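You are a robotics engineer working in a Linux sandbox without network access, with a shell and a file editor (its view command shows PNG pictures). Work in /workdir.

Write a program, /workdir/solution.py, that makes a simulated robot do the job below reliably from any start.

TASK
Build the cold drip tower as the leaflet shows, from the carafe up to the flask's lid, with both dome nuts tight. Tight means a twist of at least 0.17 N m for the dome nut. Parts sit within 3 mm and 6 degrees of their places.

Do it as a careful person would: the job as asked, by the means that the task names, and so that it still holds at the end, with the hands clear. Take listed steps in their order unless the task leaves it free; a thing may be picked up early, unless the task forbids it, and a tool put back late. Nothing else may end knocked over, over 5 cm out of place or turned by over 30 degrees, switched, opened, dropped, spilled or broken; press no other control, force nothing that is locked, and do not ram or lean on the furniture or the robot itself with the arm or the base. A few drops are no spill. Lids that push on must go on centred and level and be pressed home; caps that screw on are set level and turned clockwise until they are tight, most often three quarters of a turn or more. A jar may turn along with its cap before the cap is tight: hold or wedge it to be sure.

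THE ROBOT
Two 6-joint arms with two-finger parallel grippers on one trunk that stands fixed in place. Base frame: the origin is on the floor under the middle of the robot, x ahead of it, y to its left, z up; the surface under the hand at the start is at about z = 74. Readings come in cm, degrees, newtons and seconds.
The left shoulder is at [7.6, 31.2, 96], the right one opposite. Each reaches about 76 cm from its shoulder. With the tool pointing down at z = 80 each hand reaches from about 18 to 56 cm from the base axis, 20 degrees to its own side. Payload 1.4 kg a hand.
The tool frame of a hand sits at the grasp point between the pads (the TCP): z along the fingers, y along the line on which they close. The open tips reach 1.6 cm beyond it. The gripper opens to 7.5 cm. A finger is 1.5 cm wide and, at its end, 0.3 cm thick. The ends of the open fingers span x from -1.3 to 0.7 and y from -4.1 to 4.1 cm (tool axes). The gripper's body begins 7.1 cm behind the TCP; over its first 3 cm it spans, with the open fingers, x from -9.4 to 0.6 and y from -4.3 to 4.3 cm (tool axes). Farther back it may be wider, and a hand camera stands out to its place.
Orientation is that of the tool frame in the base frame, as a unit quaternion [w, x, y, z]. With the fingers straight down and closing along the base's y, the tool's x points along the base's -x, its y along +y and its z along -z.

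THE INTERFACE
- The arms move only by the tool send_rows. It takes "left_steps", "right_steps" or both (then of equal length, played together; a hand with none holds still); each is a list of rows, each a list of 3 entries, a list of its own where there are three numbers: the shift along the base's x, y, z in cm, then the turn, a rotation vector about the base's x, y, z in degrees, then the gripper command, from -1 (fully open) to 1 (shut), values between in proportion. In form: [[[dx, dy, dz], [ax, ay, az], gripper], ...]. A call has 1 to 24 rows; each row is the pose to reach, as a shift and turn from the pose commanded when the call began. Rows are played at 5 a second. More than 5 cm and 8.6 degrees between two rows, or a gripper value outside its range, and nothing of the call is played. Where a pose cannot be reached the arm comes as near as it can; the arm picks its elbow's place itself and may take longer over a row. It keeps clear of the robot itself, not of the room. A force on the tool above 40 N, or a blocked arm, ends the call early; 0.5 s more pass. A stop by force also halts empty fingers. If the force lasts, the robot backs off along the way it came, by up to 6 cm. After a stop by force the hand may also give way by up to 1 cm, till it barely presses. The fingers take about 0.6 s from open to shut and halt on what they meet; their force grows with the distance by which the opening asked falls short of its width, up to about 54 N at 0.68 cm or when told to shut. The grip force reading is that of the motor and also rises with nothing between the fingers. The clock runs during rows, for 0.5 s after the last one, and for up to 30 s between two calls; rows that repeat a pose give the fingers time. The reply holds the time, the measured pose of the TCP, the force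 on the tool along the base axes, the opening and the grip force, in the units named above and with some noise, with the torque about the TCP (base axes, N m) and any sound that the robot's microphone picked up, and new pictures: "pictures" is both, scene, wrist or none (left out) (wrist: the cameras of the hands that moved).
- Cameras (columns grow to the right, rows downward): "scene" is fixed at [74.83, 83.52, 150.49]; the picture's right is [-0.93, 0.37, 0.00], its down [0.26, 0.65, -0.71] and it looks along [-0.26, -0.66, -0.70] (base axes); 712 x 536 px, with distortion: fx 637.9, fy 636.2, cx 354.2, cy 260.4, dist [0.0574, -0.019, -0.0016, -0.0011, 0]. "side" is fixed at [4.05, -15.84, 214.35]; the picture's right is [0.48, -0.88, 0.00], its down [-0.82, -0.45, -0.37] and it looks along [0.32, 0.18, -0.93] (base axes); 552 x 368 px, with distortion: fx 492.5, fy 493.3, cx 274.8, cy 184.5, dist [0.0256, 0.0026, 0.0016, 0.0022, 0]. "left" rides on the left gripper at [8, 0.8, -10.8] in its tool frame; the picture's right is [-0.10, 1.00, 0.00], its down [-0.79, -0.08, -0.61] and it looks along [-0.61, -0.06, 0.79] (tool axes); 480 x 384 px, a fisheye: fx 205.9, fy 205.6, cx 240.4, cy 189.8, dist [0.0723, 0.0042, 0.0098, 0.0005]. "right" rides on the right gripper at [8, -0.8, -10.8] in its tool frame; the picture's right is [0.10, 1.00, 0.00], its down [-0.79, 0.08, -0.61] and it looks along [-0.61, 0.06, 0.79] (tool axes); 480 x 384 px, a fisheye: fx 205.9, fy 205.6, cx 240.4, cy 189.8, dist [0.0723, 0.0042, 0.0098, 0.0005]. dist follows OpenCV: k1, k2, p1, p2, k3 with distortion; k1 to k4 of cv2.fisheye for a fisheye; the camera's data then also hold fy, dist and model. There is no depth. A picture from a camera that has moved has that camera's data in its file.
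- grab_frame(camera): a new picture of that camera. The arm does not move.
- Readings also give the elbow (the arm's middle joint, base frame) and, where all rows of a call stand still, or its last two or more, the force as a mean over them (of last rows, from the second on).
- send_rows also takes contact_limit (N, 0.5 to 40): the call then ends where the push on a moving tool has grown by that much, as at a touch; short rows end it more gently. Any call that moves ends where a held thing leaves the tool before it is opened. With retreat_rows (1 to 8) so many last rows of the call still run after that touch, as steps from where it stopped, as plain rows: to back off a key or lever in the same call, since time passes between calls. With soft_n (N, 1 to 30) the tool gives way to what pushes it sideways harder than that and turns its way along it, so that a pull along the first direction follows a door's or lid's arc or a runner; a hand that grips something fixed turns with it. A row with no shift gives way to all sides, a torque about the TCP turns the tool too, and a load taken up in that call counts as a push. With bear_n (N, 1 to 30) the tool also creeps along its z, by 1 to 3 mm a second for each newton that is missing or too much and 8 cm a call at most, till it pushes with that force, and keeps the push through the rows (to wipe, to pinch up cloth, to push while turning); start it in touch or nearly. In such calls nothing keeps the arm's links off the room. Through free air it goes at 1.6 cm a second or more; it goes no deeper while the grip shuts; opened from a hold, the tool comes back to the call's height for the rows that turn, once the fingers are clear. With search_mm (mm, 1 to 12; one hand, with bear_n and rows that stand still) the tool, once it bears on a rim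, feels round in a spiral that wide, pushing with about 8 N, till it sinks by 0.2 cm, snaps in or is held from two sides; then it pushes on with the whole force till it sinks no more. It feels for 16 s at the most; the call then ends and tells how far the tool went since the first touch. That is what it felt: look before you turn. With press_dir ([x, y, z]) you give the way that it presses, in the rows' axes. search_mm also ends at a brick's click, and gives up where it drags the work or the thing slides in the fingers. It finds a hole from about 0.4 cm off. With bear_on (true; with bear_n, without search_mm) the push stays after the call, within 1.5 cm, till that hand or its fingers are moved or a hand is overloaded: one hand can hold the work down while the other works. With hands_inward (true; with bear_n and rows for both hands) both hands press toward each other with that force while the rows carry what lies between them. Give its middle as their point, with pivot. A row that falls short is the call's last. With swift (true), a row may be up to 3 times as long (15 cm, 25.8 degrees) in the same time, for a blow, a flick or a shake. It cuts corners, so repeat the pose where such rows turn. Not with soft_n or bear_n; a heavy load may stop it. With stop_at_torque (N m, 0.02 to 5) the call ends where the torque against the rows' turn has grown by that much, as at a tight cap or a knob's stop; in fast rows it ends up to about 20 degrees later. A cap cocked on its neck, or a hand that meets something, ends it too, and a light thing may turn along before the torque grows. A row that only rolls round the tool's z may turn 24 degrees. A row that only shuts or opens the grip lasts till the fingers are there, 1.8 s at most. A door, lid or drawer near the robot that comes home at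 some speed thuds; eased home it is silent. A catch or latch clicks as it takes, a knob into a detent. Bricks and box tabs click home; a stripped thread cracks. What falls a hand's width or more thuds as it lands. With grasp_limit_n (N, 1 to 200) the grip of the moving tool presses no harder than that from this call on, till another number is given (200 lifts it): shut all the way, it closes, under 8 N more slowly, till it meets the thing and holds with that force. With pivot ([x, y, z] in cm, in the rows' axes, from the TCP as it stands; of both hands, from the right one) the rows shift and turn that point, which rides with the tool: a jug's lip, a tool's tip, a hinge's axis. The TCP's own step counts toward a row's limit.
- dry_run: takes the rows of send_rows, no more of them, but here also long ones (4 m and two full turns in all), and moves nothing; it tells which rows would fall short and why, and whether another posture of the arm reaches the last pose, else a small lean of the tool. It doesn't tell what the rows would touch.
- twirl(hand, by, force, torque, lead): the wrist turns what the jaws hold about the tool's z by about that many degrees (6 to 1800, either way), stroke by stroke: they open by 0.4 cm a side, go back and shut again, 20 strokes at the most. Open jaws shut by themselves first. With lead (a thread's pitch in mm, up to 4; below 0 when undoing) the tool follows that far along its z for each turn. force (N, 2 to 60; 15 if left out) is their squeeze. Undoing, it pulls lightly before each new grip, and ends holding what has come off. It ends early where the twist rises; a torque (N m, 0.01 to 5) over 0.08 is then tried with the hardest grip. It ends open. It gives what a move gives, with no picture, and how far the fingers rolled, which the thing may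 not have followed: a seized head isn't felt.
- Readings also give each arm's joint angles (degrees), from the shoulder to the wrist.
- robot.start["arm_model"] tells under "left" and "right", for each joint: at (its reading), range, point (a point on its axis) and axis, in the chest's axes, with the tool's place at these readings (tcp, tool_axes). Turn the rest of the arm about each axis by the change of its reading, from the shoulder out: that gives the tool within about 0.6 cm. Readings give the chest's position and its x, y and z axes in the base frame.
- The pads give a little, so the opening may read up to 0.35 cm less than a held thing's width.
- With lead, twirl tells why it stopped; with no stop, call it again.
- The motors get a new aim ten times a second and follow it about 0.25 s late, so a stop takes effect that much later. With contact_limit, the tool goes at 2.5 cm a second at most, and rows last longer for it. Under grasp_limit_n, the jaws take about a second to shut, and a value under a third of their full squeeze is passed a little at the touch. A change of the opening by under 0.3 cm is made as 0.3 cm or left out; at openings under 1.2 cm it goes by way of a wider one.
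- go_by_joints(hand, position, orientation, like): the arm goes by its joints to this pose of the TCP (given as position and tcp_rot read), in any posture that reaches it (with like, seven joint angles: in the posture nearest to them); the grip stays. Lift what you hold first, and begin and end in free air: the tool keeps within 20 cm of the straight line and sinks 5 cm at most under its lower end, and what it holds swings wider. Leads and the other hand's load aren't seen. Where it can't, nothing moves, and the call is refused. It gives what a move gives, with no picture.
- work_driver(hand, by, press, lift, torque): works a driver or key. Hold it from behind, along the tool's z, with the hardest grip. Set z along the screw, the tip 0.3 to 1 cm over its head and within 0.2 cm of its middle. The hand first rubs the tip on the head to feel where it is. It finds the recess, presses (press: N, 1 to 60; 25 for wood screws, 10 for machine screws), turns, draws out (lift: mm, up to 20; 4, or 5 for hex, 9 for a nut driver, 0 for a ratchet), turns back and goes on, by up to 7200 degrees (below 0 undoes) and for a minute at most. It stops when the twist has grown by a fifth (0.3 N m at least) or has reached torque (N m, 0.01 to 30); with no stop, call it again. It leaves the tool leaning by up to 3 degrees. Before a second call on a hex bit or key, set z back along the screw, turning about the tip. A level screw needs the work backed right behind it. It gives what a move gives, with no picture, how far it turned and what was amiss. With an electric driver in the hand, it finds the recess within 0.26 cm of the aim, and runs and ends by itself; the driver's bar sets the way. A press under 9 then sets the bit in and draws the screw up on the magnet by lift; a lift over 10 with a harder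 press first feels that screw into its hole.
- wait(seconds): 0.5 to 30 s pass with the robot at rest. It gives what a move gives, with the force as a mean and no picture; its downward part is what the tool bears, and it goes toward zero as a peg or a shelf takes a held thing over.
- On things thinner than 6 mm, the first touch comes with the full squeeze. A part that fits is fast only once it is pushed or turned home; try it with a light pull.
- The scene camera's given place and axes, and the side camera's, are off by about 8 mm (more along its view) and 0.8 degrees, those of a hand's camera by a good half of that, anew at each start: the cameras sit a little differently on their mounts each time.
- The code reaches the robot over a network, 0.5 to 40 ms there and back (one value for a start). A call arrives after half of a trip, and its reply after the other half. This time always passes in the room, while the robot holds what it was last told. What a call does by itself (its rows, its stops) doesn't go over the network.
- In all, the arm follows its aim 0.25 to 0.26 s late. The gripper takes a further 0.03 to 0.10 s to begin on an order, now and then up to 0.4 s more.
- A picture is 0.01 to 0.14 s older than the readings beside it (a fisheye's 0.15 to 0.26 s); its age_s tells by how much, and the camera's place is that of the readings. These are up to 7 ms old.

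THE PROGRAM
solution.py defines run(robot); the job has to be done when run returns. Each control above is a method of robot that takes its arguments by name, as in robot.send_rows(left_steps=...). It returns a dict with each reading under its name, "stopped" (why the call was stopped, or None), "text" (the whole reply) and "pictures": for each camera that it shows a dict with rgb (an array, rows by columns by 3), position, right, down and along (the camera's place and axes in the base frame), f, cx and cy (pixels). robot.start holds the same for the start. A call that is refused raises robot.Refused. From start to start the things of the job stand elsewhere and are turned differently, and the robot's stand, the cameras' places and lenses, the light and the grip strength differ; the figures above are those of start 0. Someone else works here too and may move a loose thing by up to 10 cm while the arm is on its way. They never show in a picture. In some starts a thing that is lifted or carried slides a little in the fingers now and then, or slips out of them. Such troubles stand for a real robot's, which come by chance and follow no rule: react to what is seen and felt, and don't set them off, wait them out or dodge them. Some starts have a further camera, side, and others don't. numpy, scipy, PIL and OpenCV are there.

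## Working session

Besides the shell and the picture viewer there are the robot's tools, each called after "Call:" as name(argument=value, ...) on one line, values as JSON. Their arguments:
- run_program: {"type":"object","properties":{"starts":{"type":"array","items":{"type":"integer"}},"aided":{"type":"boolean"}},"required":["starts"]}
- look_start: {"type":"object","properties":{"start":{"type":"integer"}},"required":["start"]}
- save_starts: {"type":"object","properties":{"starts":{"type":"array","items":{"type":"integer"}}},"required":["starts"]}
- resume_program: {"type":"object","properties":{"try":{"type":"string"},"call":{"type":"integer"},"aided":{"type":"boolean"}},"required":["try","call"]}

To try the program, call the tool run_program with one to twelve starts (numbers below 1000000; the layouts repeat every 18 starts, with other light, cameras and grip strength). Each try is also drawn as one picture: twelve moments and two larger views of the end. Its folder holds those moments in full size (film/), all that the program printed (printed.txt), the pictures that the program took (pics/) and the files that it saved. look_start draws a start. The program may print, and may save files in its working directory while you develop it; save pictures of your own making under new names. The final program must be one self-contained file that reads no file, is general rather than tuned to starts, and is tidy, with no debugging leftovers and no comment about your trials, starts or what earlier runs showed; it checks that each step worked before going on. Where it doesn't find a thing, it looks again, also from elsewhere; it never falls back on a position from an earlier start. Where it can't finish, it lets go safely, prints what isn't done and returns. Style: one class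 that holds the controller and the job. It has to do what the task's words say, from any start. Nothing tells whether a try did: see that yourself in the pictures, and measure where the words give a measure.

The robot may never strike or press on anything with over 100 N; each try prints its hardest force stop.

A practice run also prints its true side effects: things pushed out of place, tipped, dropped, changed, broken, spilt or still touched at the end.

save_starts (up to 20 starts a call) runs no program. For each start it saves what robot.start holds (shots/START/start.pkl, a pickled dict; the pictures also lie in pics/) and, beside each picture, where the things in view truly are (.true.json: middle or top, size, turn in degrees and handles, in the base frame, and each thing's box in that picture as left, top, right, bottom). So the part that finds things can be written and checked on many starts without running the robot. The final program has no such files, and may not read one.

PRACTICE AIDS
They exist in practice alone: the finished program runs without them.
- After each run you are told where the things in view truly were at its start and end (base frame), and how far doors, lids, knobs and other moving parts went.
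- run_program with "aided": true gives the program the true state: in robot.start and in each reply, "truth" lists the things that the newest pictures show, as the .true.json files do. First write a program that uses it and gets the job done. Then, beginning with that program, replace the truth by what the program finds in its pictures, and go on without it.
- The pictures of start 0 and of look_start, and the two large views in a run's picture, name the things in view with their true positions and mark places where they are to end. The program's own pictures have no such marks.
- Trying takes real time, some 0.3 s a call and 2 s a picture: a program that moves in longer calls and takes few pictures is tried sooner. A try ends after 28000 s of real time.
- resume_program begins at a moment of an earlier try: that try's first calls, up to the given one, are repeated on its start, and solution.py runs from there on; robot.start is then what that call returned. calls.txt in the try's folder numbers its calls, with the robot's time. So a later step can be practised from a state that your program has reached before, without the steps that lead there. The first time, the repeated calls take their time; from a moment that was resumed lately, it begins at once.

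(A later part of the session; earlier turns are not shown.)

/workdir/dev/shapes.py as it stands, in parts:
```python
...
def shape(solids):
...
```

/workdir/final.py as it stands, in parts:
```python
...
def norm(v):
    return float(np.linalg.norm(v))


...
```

Call:
run_program(starts=[1012,1013,1014,1015,1016,1017,1018,1019,1020,1021,1022,1023], aided=false)

```text
start 1012: the program ran to its end; ended at 1339 s after 903 calls; force stops 0; side effects: none; picture: runs/068_start1012/film.png
truly, at the start (base frame, cm): drip tower base middle [43.0, 4.6, 87.8], turned 84.0 degrees; small carafe middle [46.5, 45.6, 78.7], turned -89.0 degrees; drip collar middle [37.0, 45.5, 75.5], turned -89.0 degrees; tower shelf middle [54.3, -20.3, 75.9], turned 100.0 degrees; tower shelf middle [41.3, -23.1, 76.2], turned -89.0 degrees; spacer tube middle [33.9, -13.3, 79.6], turned -89.0 degrees; spacer tube middle [34.3, -33.3, 79.6], turned -89.0 degrees; grounds beaker middle [46.6, 37.1, 78.0], turned -89.0 degrees; stem filter middle [37.1, 37.0, 76.7], turned -89.0 degrees; spreader dish middle [37.3, 28.5, 75.2], turned -89.0 degrees; drip valve middle [32.6, -23.3, 76.4], turned -89.0 degrees; flask seal middle [27.6, 41.3, 75.5], turned -89.0 degrees; water flask middle [46.8, 28.6, 79.1], turned -89.0 degrees; flask lid middle [27.7, 32.3, 75.9], turned -89.0 degrees; dome nut middle [28.2, -15.9, 75.6], turned 91.0 degrees; dome nut middle [28.6, -30.9, 75.6], turned 91.0 degrees
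truly, at the end (base frame, cm): drip tower base middle [38.4, 2.8, 87.8], turned 16.0 degrees; small carafe middle [38.4, 2.9, 79.9], turned -153.0 degrees; drip collar middle [38.5, 2.8, 84.4], turned -159.0 degrees; tower shelf middle [38.4, 2.9, 99.8], turned -164.0 degrees; tower shelf middle [38.5, 2.8, 88.1], turned 16.0 degrees; spacer tube middle [45.9, 5.0, 93.9], turned -104.0 degrees; spacer tube middle [31.0, 0.7, 93.9], turned 8.0 degrees; grounds beaker middle [38.5, 2.7, 91.1], turned -132.0 degrees; stem filter middle [38.5, 2.6, 91.4], turned -168.0 degrees; spreader dish middle [38.5, 2.7, 94.9], turned 176.0 degrees; drip valve middle [38.4, 2.9, 100.2], turned -149.0 degrees; flask seal middle [38.4, 2.9, 102.0], turned 141.0 degrees; water flask middle [38.4, 2.9, 106.0], turned -131.0 degrees; flask lid middle [38.3, 3.0, 111.6], turned 134.0 degrees; dome nut middle [45.9, 5.0, 101.6], turned 104.0 degrees; dome nut middle [30.9, 0.6, 101.6], turned 49.0 degrees
Setback: stopped in row 8 (right hand): the held thing left the tool; the commanded pose is now the measured one
The tower is built.

start 1013: the program ran to its end; ended at 1206 s after 815 calls; force stops 0; side effects: none; picture: runs/068_start1013/film.png
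truly, at the start (base frame, cm): drip tower base middle [38.7, 12.9, 87.8], turned -148.0 degrees; small carafe middle [43.2, 50.1, 78.7], turned -95.0 degrees; drip collar middle [33.8, 51.0, 75.5], turned -95.0 degrees; tower shelf middle [48.0, -14.7, 76.1], turned -73.0 degrees; tower shelf middle [36.8, -18.6, 76.2], turned -87.0 degrees; spacer tube middle [29.1, -9.0, 79.6], turned -87.0 degrees; spacer tube middle [30.1, -28.9, 79.6], turned -87.0 degrees; grounds beaker middle [41.1, 42.5, 78.0], turned -24.0 degrees; stem filter middle [33.0, 42.6, 76.7], turned -95.0 degrees; spreader dish middle [32.2, 34.1, 75.2], turned -95.0 degrees; drip valve middle [28.1, -19.0, 76.4], turned -87.0 degrees; flask seal middle [23.9, 47.9, 75.5], turned -95.0 degrees; water flask middle [41.6, 33.2, 79.1], turned -95.0 degrees; flask lid middle [23.1, 39.0, 75.9], turned -95.0 degrees; dome nut middle [23.5, -11.7, 75.6], turned 93.0 degrees; dome nut middle [24.3, -26.7, 75.6], turned 93.0 degrees
truly, at the end (base frame, cm): drip tower base middle [38.2, 6.9, 87.8], turned -177.0 degrees; small carafe middle [38.3, 6.9, 79.9], turned -138.0 degrees; drip collar middle [38.3, 6.9, 84.4], turned -157.0 degrees; tower shelf middle [38.3, 6.9, 99.8], turned 3.0 degrees; tower shelf middle [38.2, 6.8, 88.1], turned 3.0 degrees; spacer tube middle [30.4, 6.5, 93.9], turned -116.0 degrees; spacer tube middle [46.0, 7.3, 93.9], turned 15.0 degrees; grounds beaker middle [38.3, 6.8, 91.1], turned -90.0 degrees; stem filter middle [38.3, 6.8, 91.4], turned -161.0 degrees; spreader dish middle [38.4, 6.8, 94.9], turned -162.0 degrees; drip valve middle [38.2, 6.9, 100.2], turned -99.0 degrees; flask seal middle [38.2, 6.9, 101.9], turned 141.0 degrees; water flask middle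 [38.2, 6.9, 105.9], turned -142.0 degrees; flask lid middle [38.3, 6.9, 111.5], turned 131.0 degrees; dome nut middle [30.4, 6.5, 101.6], turned 27.0 degrees; dome nut middle [46.0, 7.3, 101.6], turned 125.0 degrees
Setback: left hand out of reach, approached as far as the arm can
Setback: the seal is not where it was
The tower is built.

start 1014: the program ran to its end; ended at 1327 s after 847 calls; force stops 0; side effects: none; picture: runs/068_start1014/film.png
truly, at the start (base frame, cm): drip tower base middle [50.1, 11.4, 87.8], turned -142.0 degrees; small carafe middle [57.6, 49.7, 78.7], turned -88.0 degrees; drip collar middle [48.1, 49.3, 75.5], turned -88.0 degrees; tower shelf middle [64.1, -21.1, 76.1], turned -98.0 degrees; tower shelf middle [52.2, -18.9, 76.2], turned -98.0 degrees; spacer tube middle [46.4, -8.0, 79.6], turned -98.0 degrees; spacer tube middle [43.6, -27.8, 79.6], turned -98.0 degrees; grounds beaker middle [57.9, 41.2, 78.0], turned -88.0 degrees; stem filter middle [46.8, 41.0, 76.7], turned 152.0 degrees; spreader dish middle [48.8, 32.3, 75.2], turned -88.0 degrees; drip valve middle [43.5, -17.7, 76.4], turned -98.0 degrees; flask seal middle [38.8, 44.9, 75.5], turned -88.0 degrees; water flask middle [58.3, 32.7, 79.1], turned -88.0 degrees; flask lid middle [39.1, 35.9, 75.9], turned -88.0 degrees; dome nut middle [40.4, -9.7, 75.6], turned 82.0 degrees; dome nut middle [38.3, -24.5, 75.6], turned 82.0 degrees
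truly, at the end (base frame, cm): drip tower base middle [38.8, 9.5, 87.8], turned -93.0 degrees; small carafe middle [38.8, 9.5, 79.9], turned -100.0 degrees; drip collar middle [38.9, 9.5, 84.4], turned -102.0 degrees; tower shelf middle [38.8, 9.6, 99.8], turned -94.0 degrees; tower shelf middle [38.8, 9.6, 88.1], turned -93.0 degrees; spacer tube middle [39.3, 17.3, 93.9], turned -127.0 degrees; spacer tube middle [38.4, 1.7, 93.9], turned -65.0 degrees; grounds beaker middle [38.8, 9.6, 91.1], turned -65.0 degrees; stem filter middle [38.9, 9.5, 91.4], turned 117.0 degrees; spreader dish middle [38.8, 9.5, 94.9], turned -89.0 degrees; drip valve middle [38.8, 9.5, 100.2], turned -71.0 degrees; flask seal middle [38.8, 9.5, 101.9], turned -141.0 degrees; water flask middle [38.8, 9.5, 105.9], turned -122.0 degrees; flask lid middle [38.8, 9.4, 111.5], turned -130.0 degrees; dome nut middle [38.3, 1.7, 101.6], turned 64.0 degrees; dome nut middle [39.3, 17.3, 101.6], turned 83.0 degrees
The tower is built.

start 1015: the program ran to its end; ended at 1284 s after 841 calls; force stops 0; side effects: none; picture: runs/068_start1015/film.png
truly, at the start (base frame, cm): drip tower base middle [62.3, 8.3, 87.8], turned 147.0 degrees; small carafe middle [63.8, 44.7, 78.7], turned -90.0 degrees; drip collar middle [54.3, 44.7, 75.5], turned -90.0 degrees; tower shelf middle [69.4, -19.0, 75.9], turned -92.0 degrees; tower shelf middle [56.1, -23.0, 76.2], turned -92.0 degrees; spacer tube middle [49.3, -12.7, 79.6], turned -92.0 degrees; spacer tube middle [48.5, -32.7, 79.6], turned -92.0 degrees; grounds beaker middle [63.8, 36.2, 78.0], turned -90.0 degrees; stem filter middle [52.7, 38.4, 76.7], turned -84.0 degrees; spreader dish middle [54.3, 27.7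, 75.2], turned -90.0 degrees; drip valve middle [47.4, -22.6, 76.4], turned -92.0 degrees; flask seal middle [44.8, 40.7, 75.5], turned -90.0 degrees; water flask middle [63.8, 27.7, 79.1], turned -90.0 degrees; flask lid middle [44.8, 31.7, 75.9], turned -90.0 degrees; dome nut middle [43.5, -15.0, 75.6], turned 88.0 degrees; dome nut middle [42.9, -30.0, 75.6], turned 88.0 degrees
truly, at the end (base frame, cm): drip tower base middle [45.3, 4.1, 87.8], turned 91.0 degrees; small carafe middle [45.3, 4.2, 79.9], turned -82.0 degrees; drip collar middle [45.3, 4.2, 84.4], turned -62.0 degrees; tower shelf middle [45.3, 4.2, 99.8], turned -89.0 degrees; tower shelf middle [45.4, 4.1, 88.1], turned -89.0 degrees; spacer tube middle [45.3, 11.9, 93.9], turned -118.0 degrees; spacer tube middle [45.4, -3.6, 93.9], turned -57.0 degrees; grounds beaker middle [45.5, 4.1, 91.1], turned -63.0 degrees; stem filter middle [45.6, 4.1, 91.4], turned -116.0 degrees; spreader dish middle [45.6, 4.1, 94.9], turned -88.0 degrees; drip valve middle [45.3, 4.1, 100.2], turned -77.0 degrees; flask seal middle [45.3, 4.1, 101.9], turned -93.0 degrees; water flask middle [45.3, 4.1, 105.9], turned -120.0 degrees; flask lid middle [45.3, 4.1, 111.5], turned -126.0 degrees; dome nut middle [45.2, 11.9, 101.6], turned 81.0 degrees; dome nut middle [45.4, -3.7, 101.6], turned 92.0 degrees
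The tower is built.

start 1016: the program ran to its end; ended at 1241 s after 810 calls; force stops 0; side effects: none; picture: runs/068_start1016/film.png
truly, at the start (base frame, cm): drip tower base middle [46.7, 6.1, 87.8], turned -109.0 degrees; small carafe middle [47.5, 45.4, 78.7], turned -94.0 degrees; drip collar middle [38.0, 46.1, 75.5], turned -94.0 degrees; tower shelf middle [54.0, -27.9, 75.8], turned 74.0 degrees; tower shelf middle [40.7, -23.4, 76.2], turned -96.0 degrees; spacer tube middle [34.6, -12.7, 79.6], turned -96.0 degrees; spacer tube middle [32.4, -32.5, 79.6], turned -96.0 degrees; grounds beaker middle [46.8, 36.9, 78.0], turned -94.0 degrees; stem filter middle [38.9, 36.8, 76.7], turned 12.0 degrees; spreader dish middle [36.7, 29.2, 75.2], turned -94.0 degrees; drip valve middle [32.0, -22.4, 76.4], turned -96.0 degrees; flask seal middle [28.2, 42.9, 75.5], turned -94.0 degrees; water flask middle [46.2, 28.5, 79.1], turned -94.0 degrees; flask lid middle [27.6, 33.9, 75.9], turned -94.0 degrees; dome nut middle [28.7, -14.5, 75.6], turned 84.0 degrees; dome nut middle [27.0, -29.4, 75.6], turned 84.0 degrees
truly, at the end (base frame, cm): drip tower base middle [40.8, 4.8, 87.8], turned -99.0 degrees; small carafe middle [40.9, 4.7, 79.9], turned -101.0 degrees; drip collar middle [41.0, 4.7, 84.4], turned -109.0 degrees; tower shelf middle [40.8, 4.9, 99.8], turned 81.0 degrees; tower shelf middle [40.9, 4.8, 88.1], turned -99.0 degrees; spacer tube middle [42.1, 12.4, 93.9], turned -96.0 degrees; spacer tube middle [39.6, -2.9, 93.9], turned -8.0 degrees; grounds beaker middle [40.9, 4.8, 91.1], turned -76.0 degrees; stem filter middle [41.0, 4.9, 91.4], turned -24.0 degrees; spreader dish middle [41.0, 4.8,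 94.9], turned -111.0 degrees; drip valve middle [40.8, 4.9, 100.2], turned -124.0 degrees; flask seal middle [40.8, 4.9, 101.9], turned 153.0 degrees; water flask middle [40.8, 4.9, 105.9], turned -133.0 degrees; flask lid middle [40.7, 4.9, 111.5], turned 145.0 degrees; dome nut middle [42.1, 12.5, 101.6], turned 103.0 degrees; dome nut middle [39.6, -2.9, 101.6], turned 6.0 degrees
Setback: the carafe is not where it was
The tower is built.

start 1017: the program ran to its end; ended at 1276 s after 852 calls; force stops 0; side effects: none; picture: runs/068_start1017/film.png
truly, at the start (base frame, cm): drip tower base middle [38.5, 12.9, 87.8], turned -113.0 degrees; small carafe middle [47.4, 52.1, 78.7], turned -90.0 degrees; drip collar middle [40.0, 51.4, 75.5], turned -88.0 degrees; tower shelf middle [52.3, -17.4, 76.1], turned 102.0 degrees; tower shelf middle [40.6, -19.8, 76.2], turned -96.0 degrees; spacer tube middle [34.5, -9.1, 79.6], turned -96.0 degrees; spacer tube middle [32.4, -29.0, 79.6], turned -96.0 degrees; grounds beaker middle [47.4, 43.6, 78.0], turned -90.0 degrees; stem filter middle [37.9, 43.6, 76.7], turned -90.0 degrees; spreader dish middle [38.0, 35.1, 75.2], turned -90.0 degrees; drip valve middle [32.0, -18.9, 76.4], turned -96.0 degrees; flask seal middle [28.4, 48.0, 75.5], turned -90.0 degrees; water flask middle [47.5, 35.1, 79.1], turned -90.0 degrees; flask lid middle [28.5, 39.0, 75.9], turned -90.0 degrees; dome nut middle [28.6, -11.0, 75.6], turned 84.0 degrees; dome nut middle [27.0, -25.9, 75.6], turned 84.0 degrees
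truly, at the end (base frame, cm): drip tower base middle [38.2, 5.6, 87.8], turned -176.0 degrees; small carafe middle [38.3, 5.5, 79.9], turned -170.0 degrees; drip collar middle [38.3, 5.5, 84.4], turned -155.0 degrees; tower shelf middle [38.2, 5.6, 99.8], turned -176.0 degrees; tower shelf middle [38.2, 5.5, 88.1], turned 4.0 degrees; spacer tube middle [46.0, 6.2, 93.9], turned -102.0 degrees; spacer tube middle [30.5, 5.0, 93.9], turned 15.0 degrees; grounds beaker middle [38.2, 5.4, 91.1], turned -147.0 degrees; stem filter middle [38.2, 5.3, 91.4], turned -155.0 degrees; spreader dish middle [38.2, 5.3, 94.9], turned 148.0 degrees; drip valve middle [38.2, 5.7, 100.2], turned -83.0 degrees; flask seal middle [38.2, 5.7, 101.9], turned 134.0 degrees; water flask middle [38.2, 5.8, 105.9], turned -131.0 degrees; flask lid middle [38.2, 5.8, 111.5], turned 152.0 degrees; dome nut middle [30.4, 5.1, 101.6], turned 73.0 degrees; dome nut middle [46.0, 6.1, 101.6], turned 112.0 degrees
Setback: the nut is not where it was
The tower is built.

start 1018: the program ran to its end; ended at 1358 s after 871 calls; force stops 0; side effects: none; picture: runs/068_start1018/film.png
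truly, at the start (base frame, cm): drip tower base middle [46.7, 10.6, 87.8], turned 175.0 degrees; small carafe middle [58.0, 44.0, 78.7], turned -89.0 degrees; drip collar middle [50.8, 46.4, 75.5], turned -72.0 degrees; tower shelf middle [65.3, -28.5, 75.8], turned 65.0 degrees; tower shelf middle [51.5, -23.8, 76.2], turned -90.0 degrees; spacer tube middle [44.3, -13.8, 79.6], turned -90.0 degrees; spacer tube middle [44.3, -33.8, 79.6], turned -90.0 degrees; grounds beaker middle [58.2, 35.5, 78.0], turned -89.0 degrees; stem filter middle [48.7, 35.3, 76.7], turned -89.0 degrees; spreader dish middle [48.9, 26.8, 75.2], turned -89.0 degrees; drip valve middle [42.8, -23.8, 76.4], turned -90.0 degrees; flask seal middle [39.1, 39.6, 75.5], turned -89.0 degrees; water flask middle [58.4, 27.0, 79.1], turned -89.0 degrees; flask lid middle [39.3, 30.6, 75.9], turned -89.0 degrees; dome nut middle [38.6, -16.3, 75.6], turned 90.0 degrees; dome nut middle [38.6, -31.3, 75.6], turned 90.0 degrees
truly, at the end (base frame, cm): drip tower base middle [39.4, 4.1, 87.8], turned 92.0 degrees; small carafe middle [39.4, 4.0, 79.9], turned -86.0 degrees; drip collar middle [39.4, 4.1, 84.4], turned -87.0 degrees; tower shelf middle [39.5, 4.0, 99.8], turned 93.0 degrees; tower shelf middle [39.5, 4.1, 88.1], turned -88.0 degrees; spacer tube middle [39.1, 11.8, 93.9], turned -51.0 degrees; spacer tube middle [39.8, -3.7, 93.9], turned -43.0 degrees; grounds beaker middle [39.5, 4.2, 91.1], turned -66.0 degrees; stem filter middle [39.6, 4.1, 91.4], turned -124.0 degrees; spreader dish middle [39.6, 4.2, 94.9], turned -101.0 degrees; drip valve middle [39.5, 4.1, 100.2], turned -82.0 degrees; flask seal middle [39.5, 4.2, 101.9], turned -124.0 degrees; water flask middle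 [39.6, 4.2, 105.9], turned -123.0 degrees; flask lid middle [39.6, 4.2, 111.5], turned -118.0 degrees; dome nut middle [39.7, -3.7, 101.6], turned 80.0 degrees; dome nut middle [39.1, 11.9, 101.6], turned 78.0 degrees
Setback: the spacer has turned in the fingers
Setback: the spacer is not in the hand as it should be
The tower is built.

start 1019: the program ran to its end; ended at 1502 s after 978 calls; force stops 0; side effects: none; picture: runs/068_start1019/film.png
truly, at the start (base frame, cm): drip tower base middle [49.3, 2.1, 87.8], turned 13.0 degrees; small carafe middle [58.5, 41.9, 78.7], turned -89.0 degrees; drip collar middle [47.4, 41.0, 75.5], turned -45.0 degrees; tower shelf middle [50.5, -13.9, 75.4], turned 176.0 degrees; tower shelf middle [51.7, -29.9, 76.2], turned -96.0 degrees; spacer tube middle [45.5, -19.2, 79.6], turned -96.0 degrees; spacer tube middle [43.5, -39.1, 79.6], turned -96.0 degrees; grounds beaker middle [58.7, 33.4, 78.0], turned -89.0 degrees; stem filter middle [49.2, 33.2, 76.7], turned -89.0 degrees; spreader dish middle [49.4, 24.7, 75.2], turned -89.0 degrees; drip valve middle [43.0, -29.0, 76.4], turned -96.0 degrees; flask seal middle [39.6, 37.5, 75.5], turned -89.0 degrees; water flask middle [58.9, 24.9, 79.1], turned -89.0 degrees; flask lid middle [39.8, 28.5, 75.9], turned -89.0 degrees; dome nut middle [39.6, -21.1, 75.6], turned 84.0 degrees; dome nut middle [38.1, -36.1, 75.6], turned 84.0 degrees
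truly, at the end (base frame, cm): drip tower base middle [45.1, 5.2, 87.8], turned 6.0 degrees; small carafe middle [45.2, 5.3, 79.9], turned -155.0 degrees; drip collar middle [45.2, 5.2, 84.4], turned -130.0 degrees; tower shelf middle [45.1, 5.3, 99.8], turned 6.0 degrees; tower shelf middle [45.1, 5.2, 88.1], turned 6.0 degrees; spacer tube middle [52.9, 6.0, 93.9], turned -73.0 degrees; spacer tube middle [37.4, 4.5, 93.9], turned -36.0 degrees; grounds beaker middle [45.1, 5.2, 91.1], turned -137.0 degrees; stem filter middle [45.2, 5.2, 91.4], turned -129.0 degrees; spreader dish middle [45.0, 5.2, 94.9], turned 162.0 degrees; drip valve middle [45.1, 5.2, 100.2], turned -54.0 degrees; flask seal middle [45.1, 5.2, 101.9], turned -177.0 degrees; water flask middle [45.0, 5.2, 105.9], turned -113.0 degrees; flask lid middle [45.0, 5.3, 111.5], turned -93.0 degrees; dome nut middle [52.9, 6.1, 101.6], turned 77.0 degrees; dome nut middle [37.4, 4.4, 101.6], turned 125.0 degrees
Setback: the fingers missed the shelf
The tower is built.

start 1020: the program ran to its end; ended at 1260 s after 833 calls; force stops 0; side effects: none; picture: runs/068_start1020/film.png
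truly, at the start (base frame, cm): drip tower base middle [39.5, 4.7, 87.8], turned -124.0 degrees; small carafe middle [48.8, 44.7, 78.7], turned -90.0 degrees; drip collar middle [39.3, 44.7, 75.5], turned -90.0 degrees; tower shelf middle [52.9, -29.0, 76.0], turned -77.0 degrees; tower shelf middle [41.5, -23.8, 76.2], turned -90.0 degrees; spacer tube middle [34.3, -13.8, 79.6], turned -90.0 degrees; spacer tube middle [34.3, -33.8, 79.6], turned -90.0 degrees; grounds beaker middle [48.8, 36.2, 78.0], turned -90.0 degrees; stem filter middle [39.3, 36.2, 76.7], turned -90.0 degrees; spreader dish middle [39.3, 27.7, 75.2], turned -90.0 degrees; drip valve middle [32.8, -23.8, 76.4], turned -90.0 degrees; flask seal middle [29.8, 40.7, 75.5], turned -90.0 degrees; water flask middle [48.8, 27.7, 79.1], turned -90.0 degrees; flask lid middle [29.8, 31.7, 75.9], turned -90.0 degrees; dome nut middle [28.6, -16.3, 75.6], turned 90.0 degrees; dome nut middle [28.6, -31.3, 75.6], turned 90.0 degrees
truly, at the end (base frame, cm): drip tower base middle [37.9, 1.8, 87.8], turned -177.0 degrees; small carafe middle [37.9, 1.7, 79.9], turned -168.0 degrees; drip collar middle [37.9, 1.8, 84.4], turned -177.0 degrees; tower shelf middle [38.0, 1.8, 99.8], turned -177.0 degrees; tower shelf middle [37.9, 1.8, 88.1], turned 3.0 degrees; spacer tube middle [45.7, 2.2, 93.9], turned -93.0 degrees; spacer tube middle [30.1, 1.3, 93.9], turned 10.0 degrees; grounds beaker middle [38.0, 1.8, 91.1], turned -142.0 degrees; stem filter middle [37.9, 1.7, 91.4], turned -178.0 degrees; spreader dish middle [37.9, 1.8, 94.9], turned -161.0 degrees; drip valve middle [37.9, 1.7, 100.2], turned -105.0 degrees; flask seal middle [37.9, 1.7, 102.0], turned -180.0 degrees; water flask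 middle [37.8, 1.8, 106.0], turned -131.0 degrees; flask lid middle [37.8, 1.8, 111.6], turned 150.0 degrees; dome nut middle [45.7, 2.2, 101.6], turned 89.0 degrees; dome nut middle [30.1, 1.3, 101.6], turned 37.0 degrees
The tower is built.

start 1021: the program ran to its end; ended at 1338 s after 862 calls; force stops 0; side effects: none; picture: runs/068_start1021/film.png
truly, at the start (base frame, cm): drip tower base middle [50.9, 12.1, 87.8], turned 92.0 degrees; small carafe middle [61.7, 49.7, 78.7], turned -91.0 degrees; drip collar middle [52.2, 49.9, 75.5], turned -91.0 degrees; tower shelf middle [70.3, -3.0, 75.7], turned 64.0 degrees; tower shelf middle [56.2, -22.4, 76.1], turned -109.0 degrees; spacer tube middle [49.1, -7.3, 79.6], turned -93.0 degrees; spacer tube middle [48.2, -27.3, 79.6], turned -93.0 degrees; grounds beaker middle [61.6, 41.2, 78.0], turned -91.0 degrees; stem filter middle [52.1, 41.4, 76.7], turned -91.0 degrees; spreader dish middle [51.9, 32.9, 75.2], turned -91.0 degrees; drip valve middle [47.1, -17.2, 76.4], turned -93.0 degrees; flask seal middle [42.7, 46.1, 75.5], turned -91.0 degrees; water flask middle [61.4, 32.7, 79.1], turned -91.0 degrees; flask lid middle [42.5, 37.1, 75.9], turned -91.0 degrees; dome nut middle [43.3, -9.5, 75.6], turned 87.0 degrees; dome nut middle [42.6, -24.5, 75.6], turned 87.0 degrees
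truly, at the end (base frame, cm): drip tower base middle [44.2, 8.4, 87.8], turned 90.0 degrees; small carafe middle [44.1, 8.4, 79.9], turned -80.0 degrees; drip collar middle [44.2, 8.4, 84.4], turned -94.0 degrees; tower shelf middle [44.3, 8.4, 99.8], turned 90.0 degrees; tower shelf middle [44.1, 8.4, 88.1], turned -90.0 degrees; spacer tube middle [44.3, 16.1, 93.9], turned -166.0 degrees; spacer tube middle [44.2, 0.6, 93.9], turned -69.0 degrees; grounds beaker middle [44.1, 8.3, 91.1], turned -58.0 degrees; stem filter middle [44.2, 8.3, 91.4], turned -138.0 degrees; spreader dish middle [44.2, 8.3, 94.9], turned -123.0 degrees; drip valve middle [44.2, 8.4, 100.2], turned -60.0 degrees; flask seal middle [44.2, 8.4, 101.9], turned -130.0 degrees; water flask middle [44.2, 8.4, 105.9], turned -124.0 degrees; flask lid middle [44.2, 8.4, 111.5], turned -132.0 degrees; dome nut middle [44.2, 16.2, 101.6], turned 67.0 degrees; dome nut middle [44.2, 0.6, 101.6], turned 61.0 degrees
Setback: stopped in row 6 (left hand): the held thing left the tool; the commanded pose is now the measured one
The tower is built.

start 1022: the program ran to its end; ended at 1254 s after 852 calls; force stops 1, the hardest at 40 N; side effects: none; picture: runs/068_start1022/film.png
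truly, at the start (base frame, cm): drip tower base middle [35.1, 12.2, 87.8], turned 151.0 degrees; small carafe middle [42.9, 52.1, 78.7], turned -87.0 degrees; drip collar middle [35.5, 51.0, 75.5], turned 103.0 degrees; tower shelf middle [37.5, -3.6, 75.4], turned 0.0 degrees; tower shelf middle [36.5, -18.8, 76.2], turned -90.0 degrees; spacer tube middle [29.3, -8.8, 79.6], turned -90.0 degrees; spacer tube middle [29.3, -28.8, 79.6], turned -90.0 degrees; grounds beaker middle [43.3, 43.6, 78.0], turned -87.0 degrees; stem filter middle [33.8, 43.2, 76.7], turned -87.0 degrees; spreader dish middle [34.2, 34.7, 75.2], turned -87.0 degrees; drip valve middle [27.8, -18.8, 76.4], turned -90.0 degrees; flask seal middle [24.1, 47.2, 75.5], turned -87.0 degrees; water flask middle [43.7, 35.1, 79.1], turned -87.0 degrees; flask lid middle [24.6, 38.2, 75.9], turned -87.0 degrees; dome nut middle [23.6, -11.3, 75.6], turned 90.0 degrees; dome nut middle [23.6, -26.3, 75.6], turned 90.0 degrees
truly, at the end (base frame, cm): drip tower base middle [35.1, 12.2, 87.8], turned 152.0 degrees; small carafe middle [35.0, 12.1, 79.9], turned -28.0 degrees; drip collar middle [35.0, 12.1, 84.4], turned 5.0 degrees; tower shelf middle [35.2, 12.2, 99.8], turned -29.0 degrees; tower shelf middle [35.1, 12.1, 88.1], turned -28.0 degrees; spacer tube middle [28.3, 16.0, 93.9], turned -118.0 degrees; spacer tube middle [41.9, 8.5, 93.9], turned 11.0 degrees; grounds beaker middle [35.1, 12.1, 91.1], turned -168.0 degrees; stem filter middle [35.2, 12.1, 91.4], turned -91.0 degrees; spreader dish middle [35.2, 12.1, 94.9], turned -137.0 degrees; drip valve middle [35.1, 12.2, 100.2], turned -127.0 degrees; flask seal middle [35.1, 12.3, 101.9], turned 113.0 degrees; water flask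 middle [35.1, 12.3, 105.9], turned -126.0 degrees; flask lid middle [35.1, 12.2, 111.5], turned 140.0 degrees; dome nut middle [28.3, 15.9, 101.6], turned 20.0 degrees; dome nut middle [42.0, 8.5, 101.6], turned 13.0 degrees
The tower is built.

start 1023: the program ran to its end; ended at 1249 s after 824 calls; force stops 0; side effects: none; picture: runs/068_start1023/film.png
truly, at the start (base frame, cm): drip tower base middle [36.7, 11.9, 87.8], turned 177.0 degrees; small carafe middle [43.3, 50.0, 78.7], turned -93.0 degrees; drip collar middle [35.8, 50.1, 75.5], turned -29.0 degrees; tower shelf middle [47.3, -22.7, 76.1], turned -116.0 degrees; tower shelf middle [36.3, -19.0, 76.2], turned -91.0 degrees; spacer tube middle [29.3, -8.8, 79.6], turned -91.0 degrees; spacer tube middle [28.9, -28.8, 79.6], turned -91.0 degrees; grounds beaker middle [42.9, 41.5, 78.0], turned -93.0 degrees; stem filter middle [33.4, 42.0, 76.7], turned -93.0 degrees; spreader dish middle [32.9, 33.5, 75.2], turned -93.0 degrees; drip valve middle [27.6, -18.8, 76.4], turned -91.0 degrees; flask seal middle [24.1, 47.0, 75.5], turned -93.0 degrees; water flask middle [42.4, 33.0, 79.1], turned -93.0 degrees; flask lid middle [23.6, 38.0, 75.9], turned -93.0 degrees; dome nut middle [23.6, -11.2, 75.6], turned 89.0 degrees; dome nut middle [23.3, -26.2, 75.6], turned 89.0 degrees
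truly, at the end (base frame, cm): drip tower base middle [36.7, 11.9, 87.8], turned 177.0 degrees; small carafe middle [36.7, 12.0, 79.9], turned -167.0 degrees; drip collar middle [36.7, 11.9, 84.4], turned -69.0 degrees; tower shelf middle [36.6, 12.0, 99.8], turned -3.0 degrees; tower shelf middle [36.6, 11.9, 88.1], turned -3.0 degrees; spacer tube middle [44.6, 11.5, 93.9], turned -58.0 degrees; spacer tube middle [28.9, 12.4, 93.9], turned 30.0 degrees; grounds beaker middle [36.7, 11.9, 91.1], turned -149.0 degrees; stem filter middle [36.7, 11.8, 91.4], turned -167.0 degrees; spreader dish middle [36.7, 11.9, 94.9], turned 134.0 degrees; drip valve middle [36.7, 11.9, 100.2], turned -113.0 degrees; flask seal middle [36.7, 11.9, 102.0], turned 122.0 degrees; water flask middle [36.6, 12.0, 106.0], turned -129.0 degrees; flask lid middle [36.6, 12.1, 111.6], turned 138.0 degrees; dome nut middle [44.5, 11.5, 101.6], turned 135.0 degrees; dome nut middle [28.9, 12.4, 101.6], turned 21.0 degrees
Setback: the collar is not where it was
Setback: the shelf is not to be seen where it should be
The tower is built.
```

```bash
cd /workdir; cmp solution.py dev/final_068.py && echo same; ls runs/068_start1022 runs/068_start1022/film; cat dev/acc.py; head -c 1500 runs/068_start1022/calls.txt; echo; grep -n -i "stop" runs/068_start10{12,21,22}/calls.txt | cut -c1-400
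```

```text
same
runs/068_start1022:
calls.txt
film
film.png
pics
printed.txt
solution.py

runs/068_start1022/film:
00_0s.png
01_66s.png
02_110s.png
03_158s.png
04_220s.png
05_306s.png
06_421s.png
07_578s.png
08_795s.png
09_935s.png
10_1094s.png
11_1254s.png
import json,glob,sys,numpy as np
np.set_printoptions(precision=2,suppress=True,linewidth=200)
from dv import NAMES
SUP=dict(carafe='base',collar='carafe',shelf1='base',beaker='shelf1',filter='beaker',dish='beaker',shelf2='base',valve='shelf2',seal='valve',flask='seal',lid='flask')
rows={}
for f in sorted(sum([glob.glob(f'/workdir/runs/{p}*/final.json') for p in sys.argv[1:]],[])):
    if 'tower is built' not in open(f.replace('final.json','printed.txt')).read(): continue
    T=json.load(open(f)); P={}
    for x in sorted(T,key=lambda x:x['centre'][2]):
        n=NAMES.get(x['name'])
        if n=='shelf': n='shelf2' if 'shelf1' in P else 'shelf1'
        if n: P[n]=x
    out=[]
    for n,s in SUP.items():
        if n in P and s in P:
            d=np.array(P[n]['centre'])-P[s]['centre']; e=np.array(P[n]['centre'])-P['base']['centre']
            rows.setdefault(n,[]).append([*d[:2],*e[:2],P[n]['centre'][2],P[n]['tilt']]); out.append(f'{n[:4]} {np.hypot(*d[:2]):.2f}/{np.hypot(*e[:2]):.2f}')
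    print(f.split('/')[-2],' '.join(out))
for n,r in rows.items():
    r=np.array(r); print(n,'mean',r.mean(0),'max sup %.2f base %.2f'%(np.hypot(r[:,0],r[:,1]).max(),np.hypot(r[:,2],r[:,3]).max()),'z',r[:,4].min(),r[:,4].max(),'tilt',r[:,5].max())
1 1.5 s send_rows
2 3.4 s send_rows
3 3.4 s grab_frame
4 5.9 s grab_frame
5 8.7 s send_rows
6 8.7 s grab_frame
7 14.2 s send_rows
8 14.2 s grab_frame
9 19.2 s send_rows
10 19.2 s grab_frame
11 21.3 s send_rows
12 21.3 s grab_frame
13 54.8 s send_rows
14 54.9 s grab_frame
15 56.8 s send_rows
16 56.8 s grab_frame
17 58.1 s send_rows
18 60.1 s send_rows
19 61.0 s send_rows
20 62.7 s send_rows
21 62.7 s grab_frame
22 65.8 s send_rows
23 69.7 s send_rows
24 80.7 s send_rows
25 86.2 s send_rows
26 88.3 s send_rows
27 88.7 s grab_frame
28 90.0 s grab_frame
29 91.4 s send_rows
30 91.4 s grab_frame
31 92.7 s grab_frame
32 94.0 s send_rows
33 94.0 s grab_frame
34 95.2 s grab_frame
35 96.7 s send_rows
36 96.8 s grab_frame
37 98.0 s grab_frame
38 99.1 s send_rows
39 100.0 s send_rows
40 102.0 s send_rows
41 102.0 s grab_frame
42 102.2 s grab_frame
43 109.9 s send_rows
44 115.2 s send_rows
45 115.9 s send_rows
46 115.9 s grab_frame
47 117.4 s send_rows
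48 117.4 s grab_frame
49 118.6 s send_rows
50 120.9 s send_rows
51 121.8 s send_rows
52 123.5 s send_rows
53 123.5 s grab_frame
54 129.0 s send_rows
55 132.8 s send_rows
56 132.8 s grab_frame
57 133.7 s grab_frame
58 136.3 s send_rows
59 136.3 s grab_frame
60 137.2 s grab_frame
61 138.6 s send_rows
62 138.6 s grab_frame
63 139.5 s grab_frame
64 141.1 s send_rows
65 141.1 s grab_frame
66 142.2 s grab_frame
67 143.3 s send_rows
68 143.3 s grab_frame
69 144.4 s grab_frame
70 145.5 s send_rows
71 146.8 s send_rows
72 148.5 s send_rows
73 148.6 
```

View /workdir/runs/068_start1022/film.png

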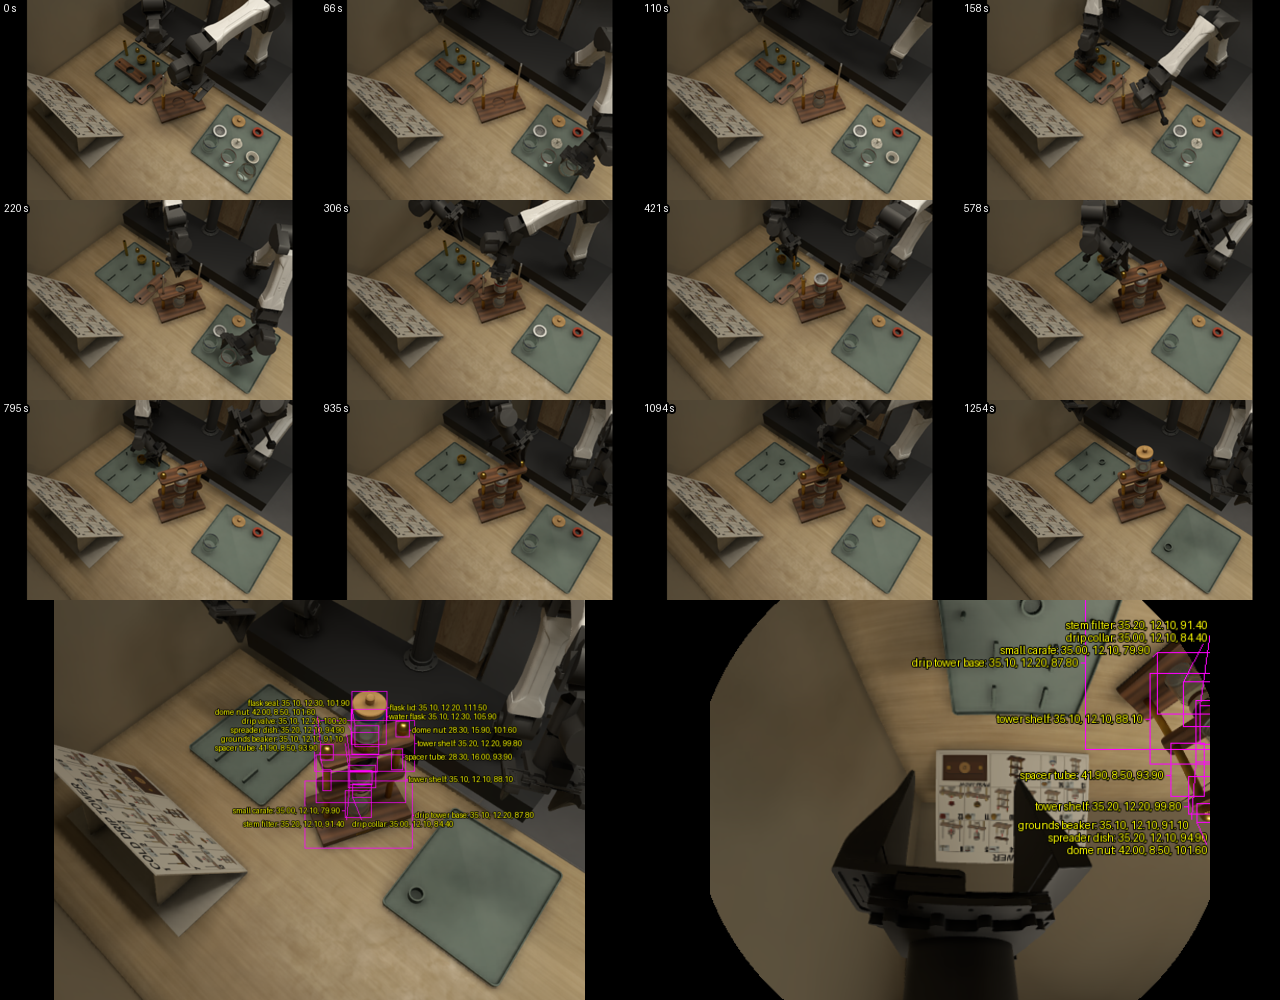

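```bash
cd /workdir; cat > dev/m68.py <<'E'
import numpy as np, cv2, glob
# true end positions as run_program reported them: base, carafe, collar, shelf2, shelf1, spacer, spacer, beaker, filter, dish, valve, seal, flask, lid, nut, nut
D={
1012:(16,"38.4 2.8 38.4 2.9 38.5 2.8 38.4 2.9 38.5 2.8 45.9 5.0 31.0 0.7 38.5 2.7 38.5 2.6 38.5 2.7 38.4 2.9 38.4 2.9 38.4 2.9 38.3 3.0 45.9 5.0 30.9 0.6"),
1013:(-177,"38.2 6.9 38.3 6.9 38.3 6.9 38.3 6.9 38.2 6.8 30.4 6.5 46.0 7.3 38.3 6.8 38.3 6.8 38.4 6.8 38.2 6.9 38.2 6.9 38.2 6.9 38.3 6.9 30.4 6.5 46.0 7.3"),
1014:(-93,"38.8 9.5 38.8 9.5 38.9 9.5 38.8 9.6 38.8 9.6 39.3 17.3 38.4 1.7 38.8 9.6 38.9 9.5 38.8 9.5 38.8 9.5 38.8 9.5 38.8 9.5 38.8 9.4 38.3 1.7 39.3 17.3"),
1015:(91,"45.3 4.1 45.3 4.2 45.3 4.2 45.3 4.2 45.4 4.1 45.3 11.9 45.4 -3.6 45.5 4.1 45.6 4.1 45.6 4.1 45.3 4.1 45.3 4.1 45.3 4.1 45.3 4.1 45.2 11.9 45.4 -3.7"),
1016:(-99,"40.8 4.8 40.9 4.7 41.0 4.7 40.8 4.9 40.9 4.8 42.1 12.4 39.6 -2.9 40.9 4.8 41.0 4.9 41.0 4.8 40.8 4.9 40.8 4.9 40.8 4.9 40.7 4.9 42.1 12.5 39.6 -2.9"),
1017:(-176,"38.2 5.6 38.3 5.5 38.3 5.5 38.2 5.6 38.2 5.5 46.0 6.2 30.5 5.0 38.2 5.4 38.2 5.3 38.2 5.3 38.2 5.7 38.2 5.7 38.2 5.8 38.2 5.8 30.4 5.1 46.0 6.1"),
1018:(92,"39.4 4.1 39.4 4.0 39.4 4.1 39.5 4.0 39.5 4.1 39.1 11.8 39.8 -3.7 39.5 4.2 39.6 4.1 39.6 4.2 39.5 4.1 39.5 4.2 39.6 4.2 39.6 4.2 39.7 -3.7 39.1 11.9"),
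1019:(6,"45.1 5.2 45.2 5.3 45.2 5.2 45.1 5.3 45.1 5.2 52.9 6.0 37.4 4.5 45.1 5.2 45.2 5.2 45.0 5.2 45.1 5.2 45.1 5.2 45.0 5.2 45.0 5.3 52.9 6.1 37.4 4.4"),
1020:(-177,"37.9 1.8 37.9 1.7 37.9 1.8 38.0 1.8 37.9 1.8 45.7 2.2 30.1 1.3 38.0 1.8 37.9 1.7 37.9 1.8 37.9 1.7 37.9 1.7 37.8 1.8 37.8 1.8 45.7 2.2 30.1 1.3"),
1021:(90,"44.2 8.4 44.1 8.4 44.2 8.4 44.3 8.4 44.1 8.4 44.3 16.1 44.2 0.6 44.1 8.3 44.2 8.3 44.2 8.3 44.2 8.4 44.2 8.4 44.2 8.4 44.2 8.4 44.2 16.2 44.2 0.6"),
1022:(152,"35.1 12.2 35.0 12.1 35.0 12.1 35.2 12.2 35.1 12.1 28.3 16.0 41.9 8.5 35.1 12.1 35.2 12.1 35.2 12.1 35.1 12.2 35.1 12.3 35.1 12.3 35.1 12.2 28.3 15.9 42.0 8.5"),
1023:(177,"36.7 11.9 36.7 12.0 36.7 11.9 36.6 12.0 36.6 11.9 44.6 11.5 28.9 12.4 36.7 11.9 36.7 11.8 36.7 11.9 36.7 11.9 36.7 11.9 36.6 12.0 36.6 12.1 44.5 11.5 28.9 12.4")}
N='base carafe collar shelf2 shelf1 sp1 sp2 beaker filter dish valve seal flask lid n1 n2'.split()
SUP=dict(carafe='base',collar='carafe',shelf1='base',beaker='shelf1',filter='beaker',dish='beaker',shelf2='base',valve='shelf2',seal='valve',flask='seal',lid='flask')
for s,(a,t) in D.items():
    P=dict(zip(N,np.array(t.split(),float).reshape(-1,2))); u=7.8*np.array([np.cos(np.radians(a)),np.sin(np.radians(a))])
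    sup=max((np.linalg.norm(P[n]-P[k]),n) for n,k in SUP.items()); ax=max((np.linalg.norm(P[n]-P['base']),n) for n in SUP)
    rod=max(min(np.linalg.norm(P[n]-P['base']-g*u) for g in (1,-1)) for n in ('sp1','sp2','n1','n2'))
    print(s,'from its seat %.2f %s'%sup,'| from the base axis %.2f %s'%ax,'| rods %.2f'%rod)
tiles=[]
for s in D:
    im=cv2.imread(sorted(glob.glob(f'/workdir/runs/068_start{s}/film/*.png'))[-1]); h,w=im.shape[:2]
    im=cv2.resize(im[:int(.8*h),int(.2*w):int(.95*w)],(480,384)); im=np.clip(im*1.3,0,255).astype('uint8')
    cv2.putText(im,str(s),(5,22),0,0.7,(255,255,255),2); tiles.append(im)
cv2.imwrite('/workdir/v/ends68.png',np.vstack([np.hstack(tiles[k:k+4]) for k in (0,4,8)]))
E
python3 dev/m68.py; grep -n "ROD_SPAN *=\|ROD_SPAN," dev/shapes.py | head -3; ls runs/068_start1012/pics | head -5; ls runs/068_start1012/pics | wc -l
```

```text
1012 from its seat 0.14 lid | from the base axis 0.22 lid | rods 0.11
1013 from its seat 0.10 dish | from the base axis 0.22 dish | rods 0.01
1014 from its seat 0.14 filter | from the base axis 0.10 filter | rods 0.09
1015 from its seat 0.10 shelf1 | from the base axis 0.30 filter | rods 0.14
1016 from its seat 0.14 filter | from the base axis 0.22 filter | rods 0.13
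1017 from its seat 0.14 carafe | from the base axis 0.30 filter | rods 0.10
1018 from its seat 0.14 filter | from the base axis 0.22 lid | rods 0.13
1019 from its seat 0.14 carafe | from the base axis 0.14 lid | rods 0.13
1020 from its seat 0.14 valve | from the base axis 0.10 shelf2 | rods 0.09
1021 from its seat 0.10 shelf1 | from the base axis 0.14 beaker | rods 0.14
1022 from its seat 0.14 carafe | from the base axis 0.14 filter | rods 0.16
1023 from its seat 0.14 valve | from the base axis 0.22 lid | rods 0.11
17:ROD_SPAN, ROD_TOP, SLEEVE_TOP, BASE_TOP = 7.8, 27.6, 13.5, 2.15
18:RODS = ((-ROD_SPAN, 0), (ROD_SPAN, 0))
000_left.json
000_left.png
000_right.json
000_right.png
000_scene.json
732
```

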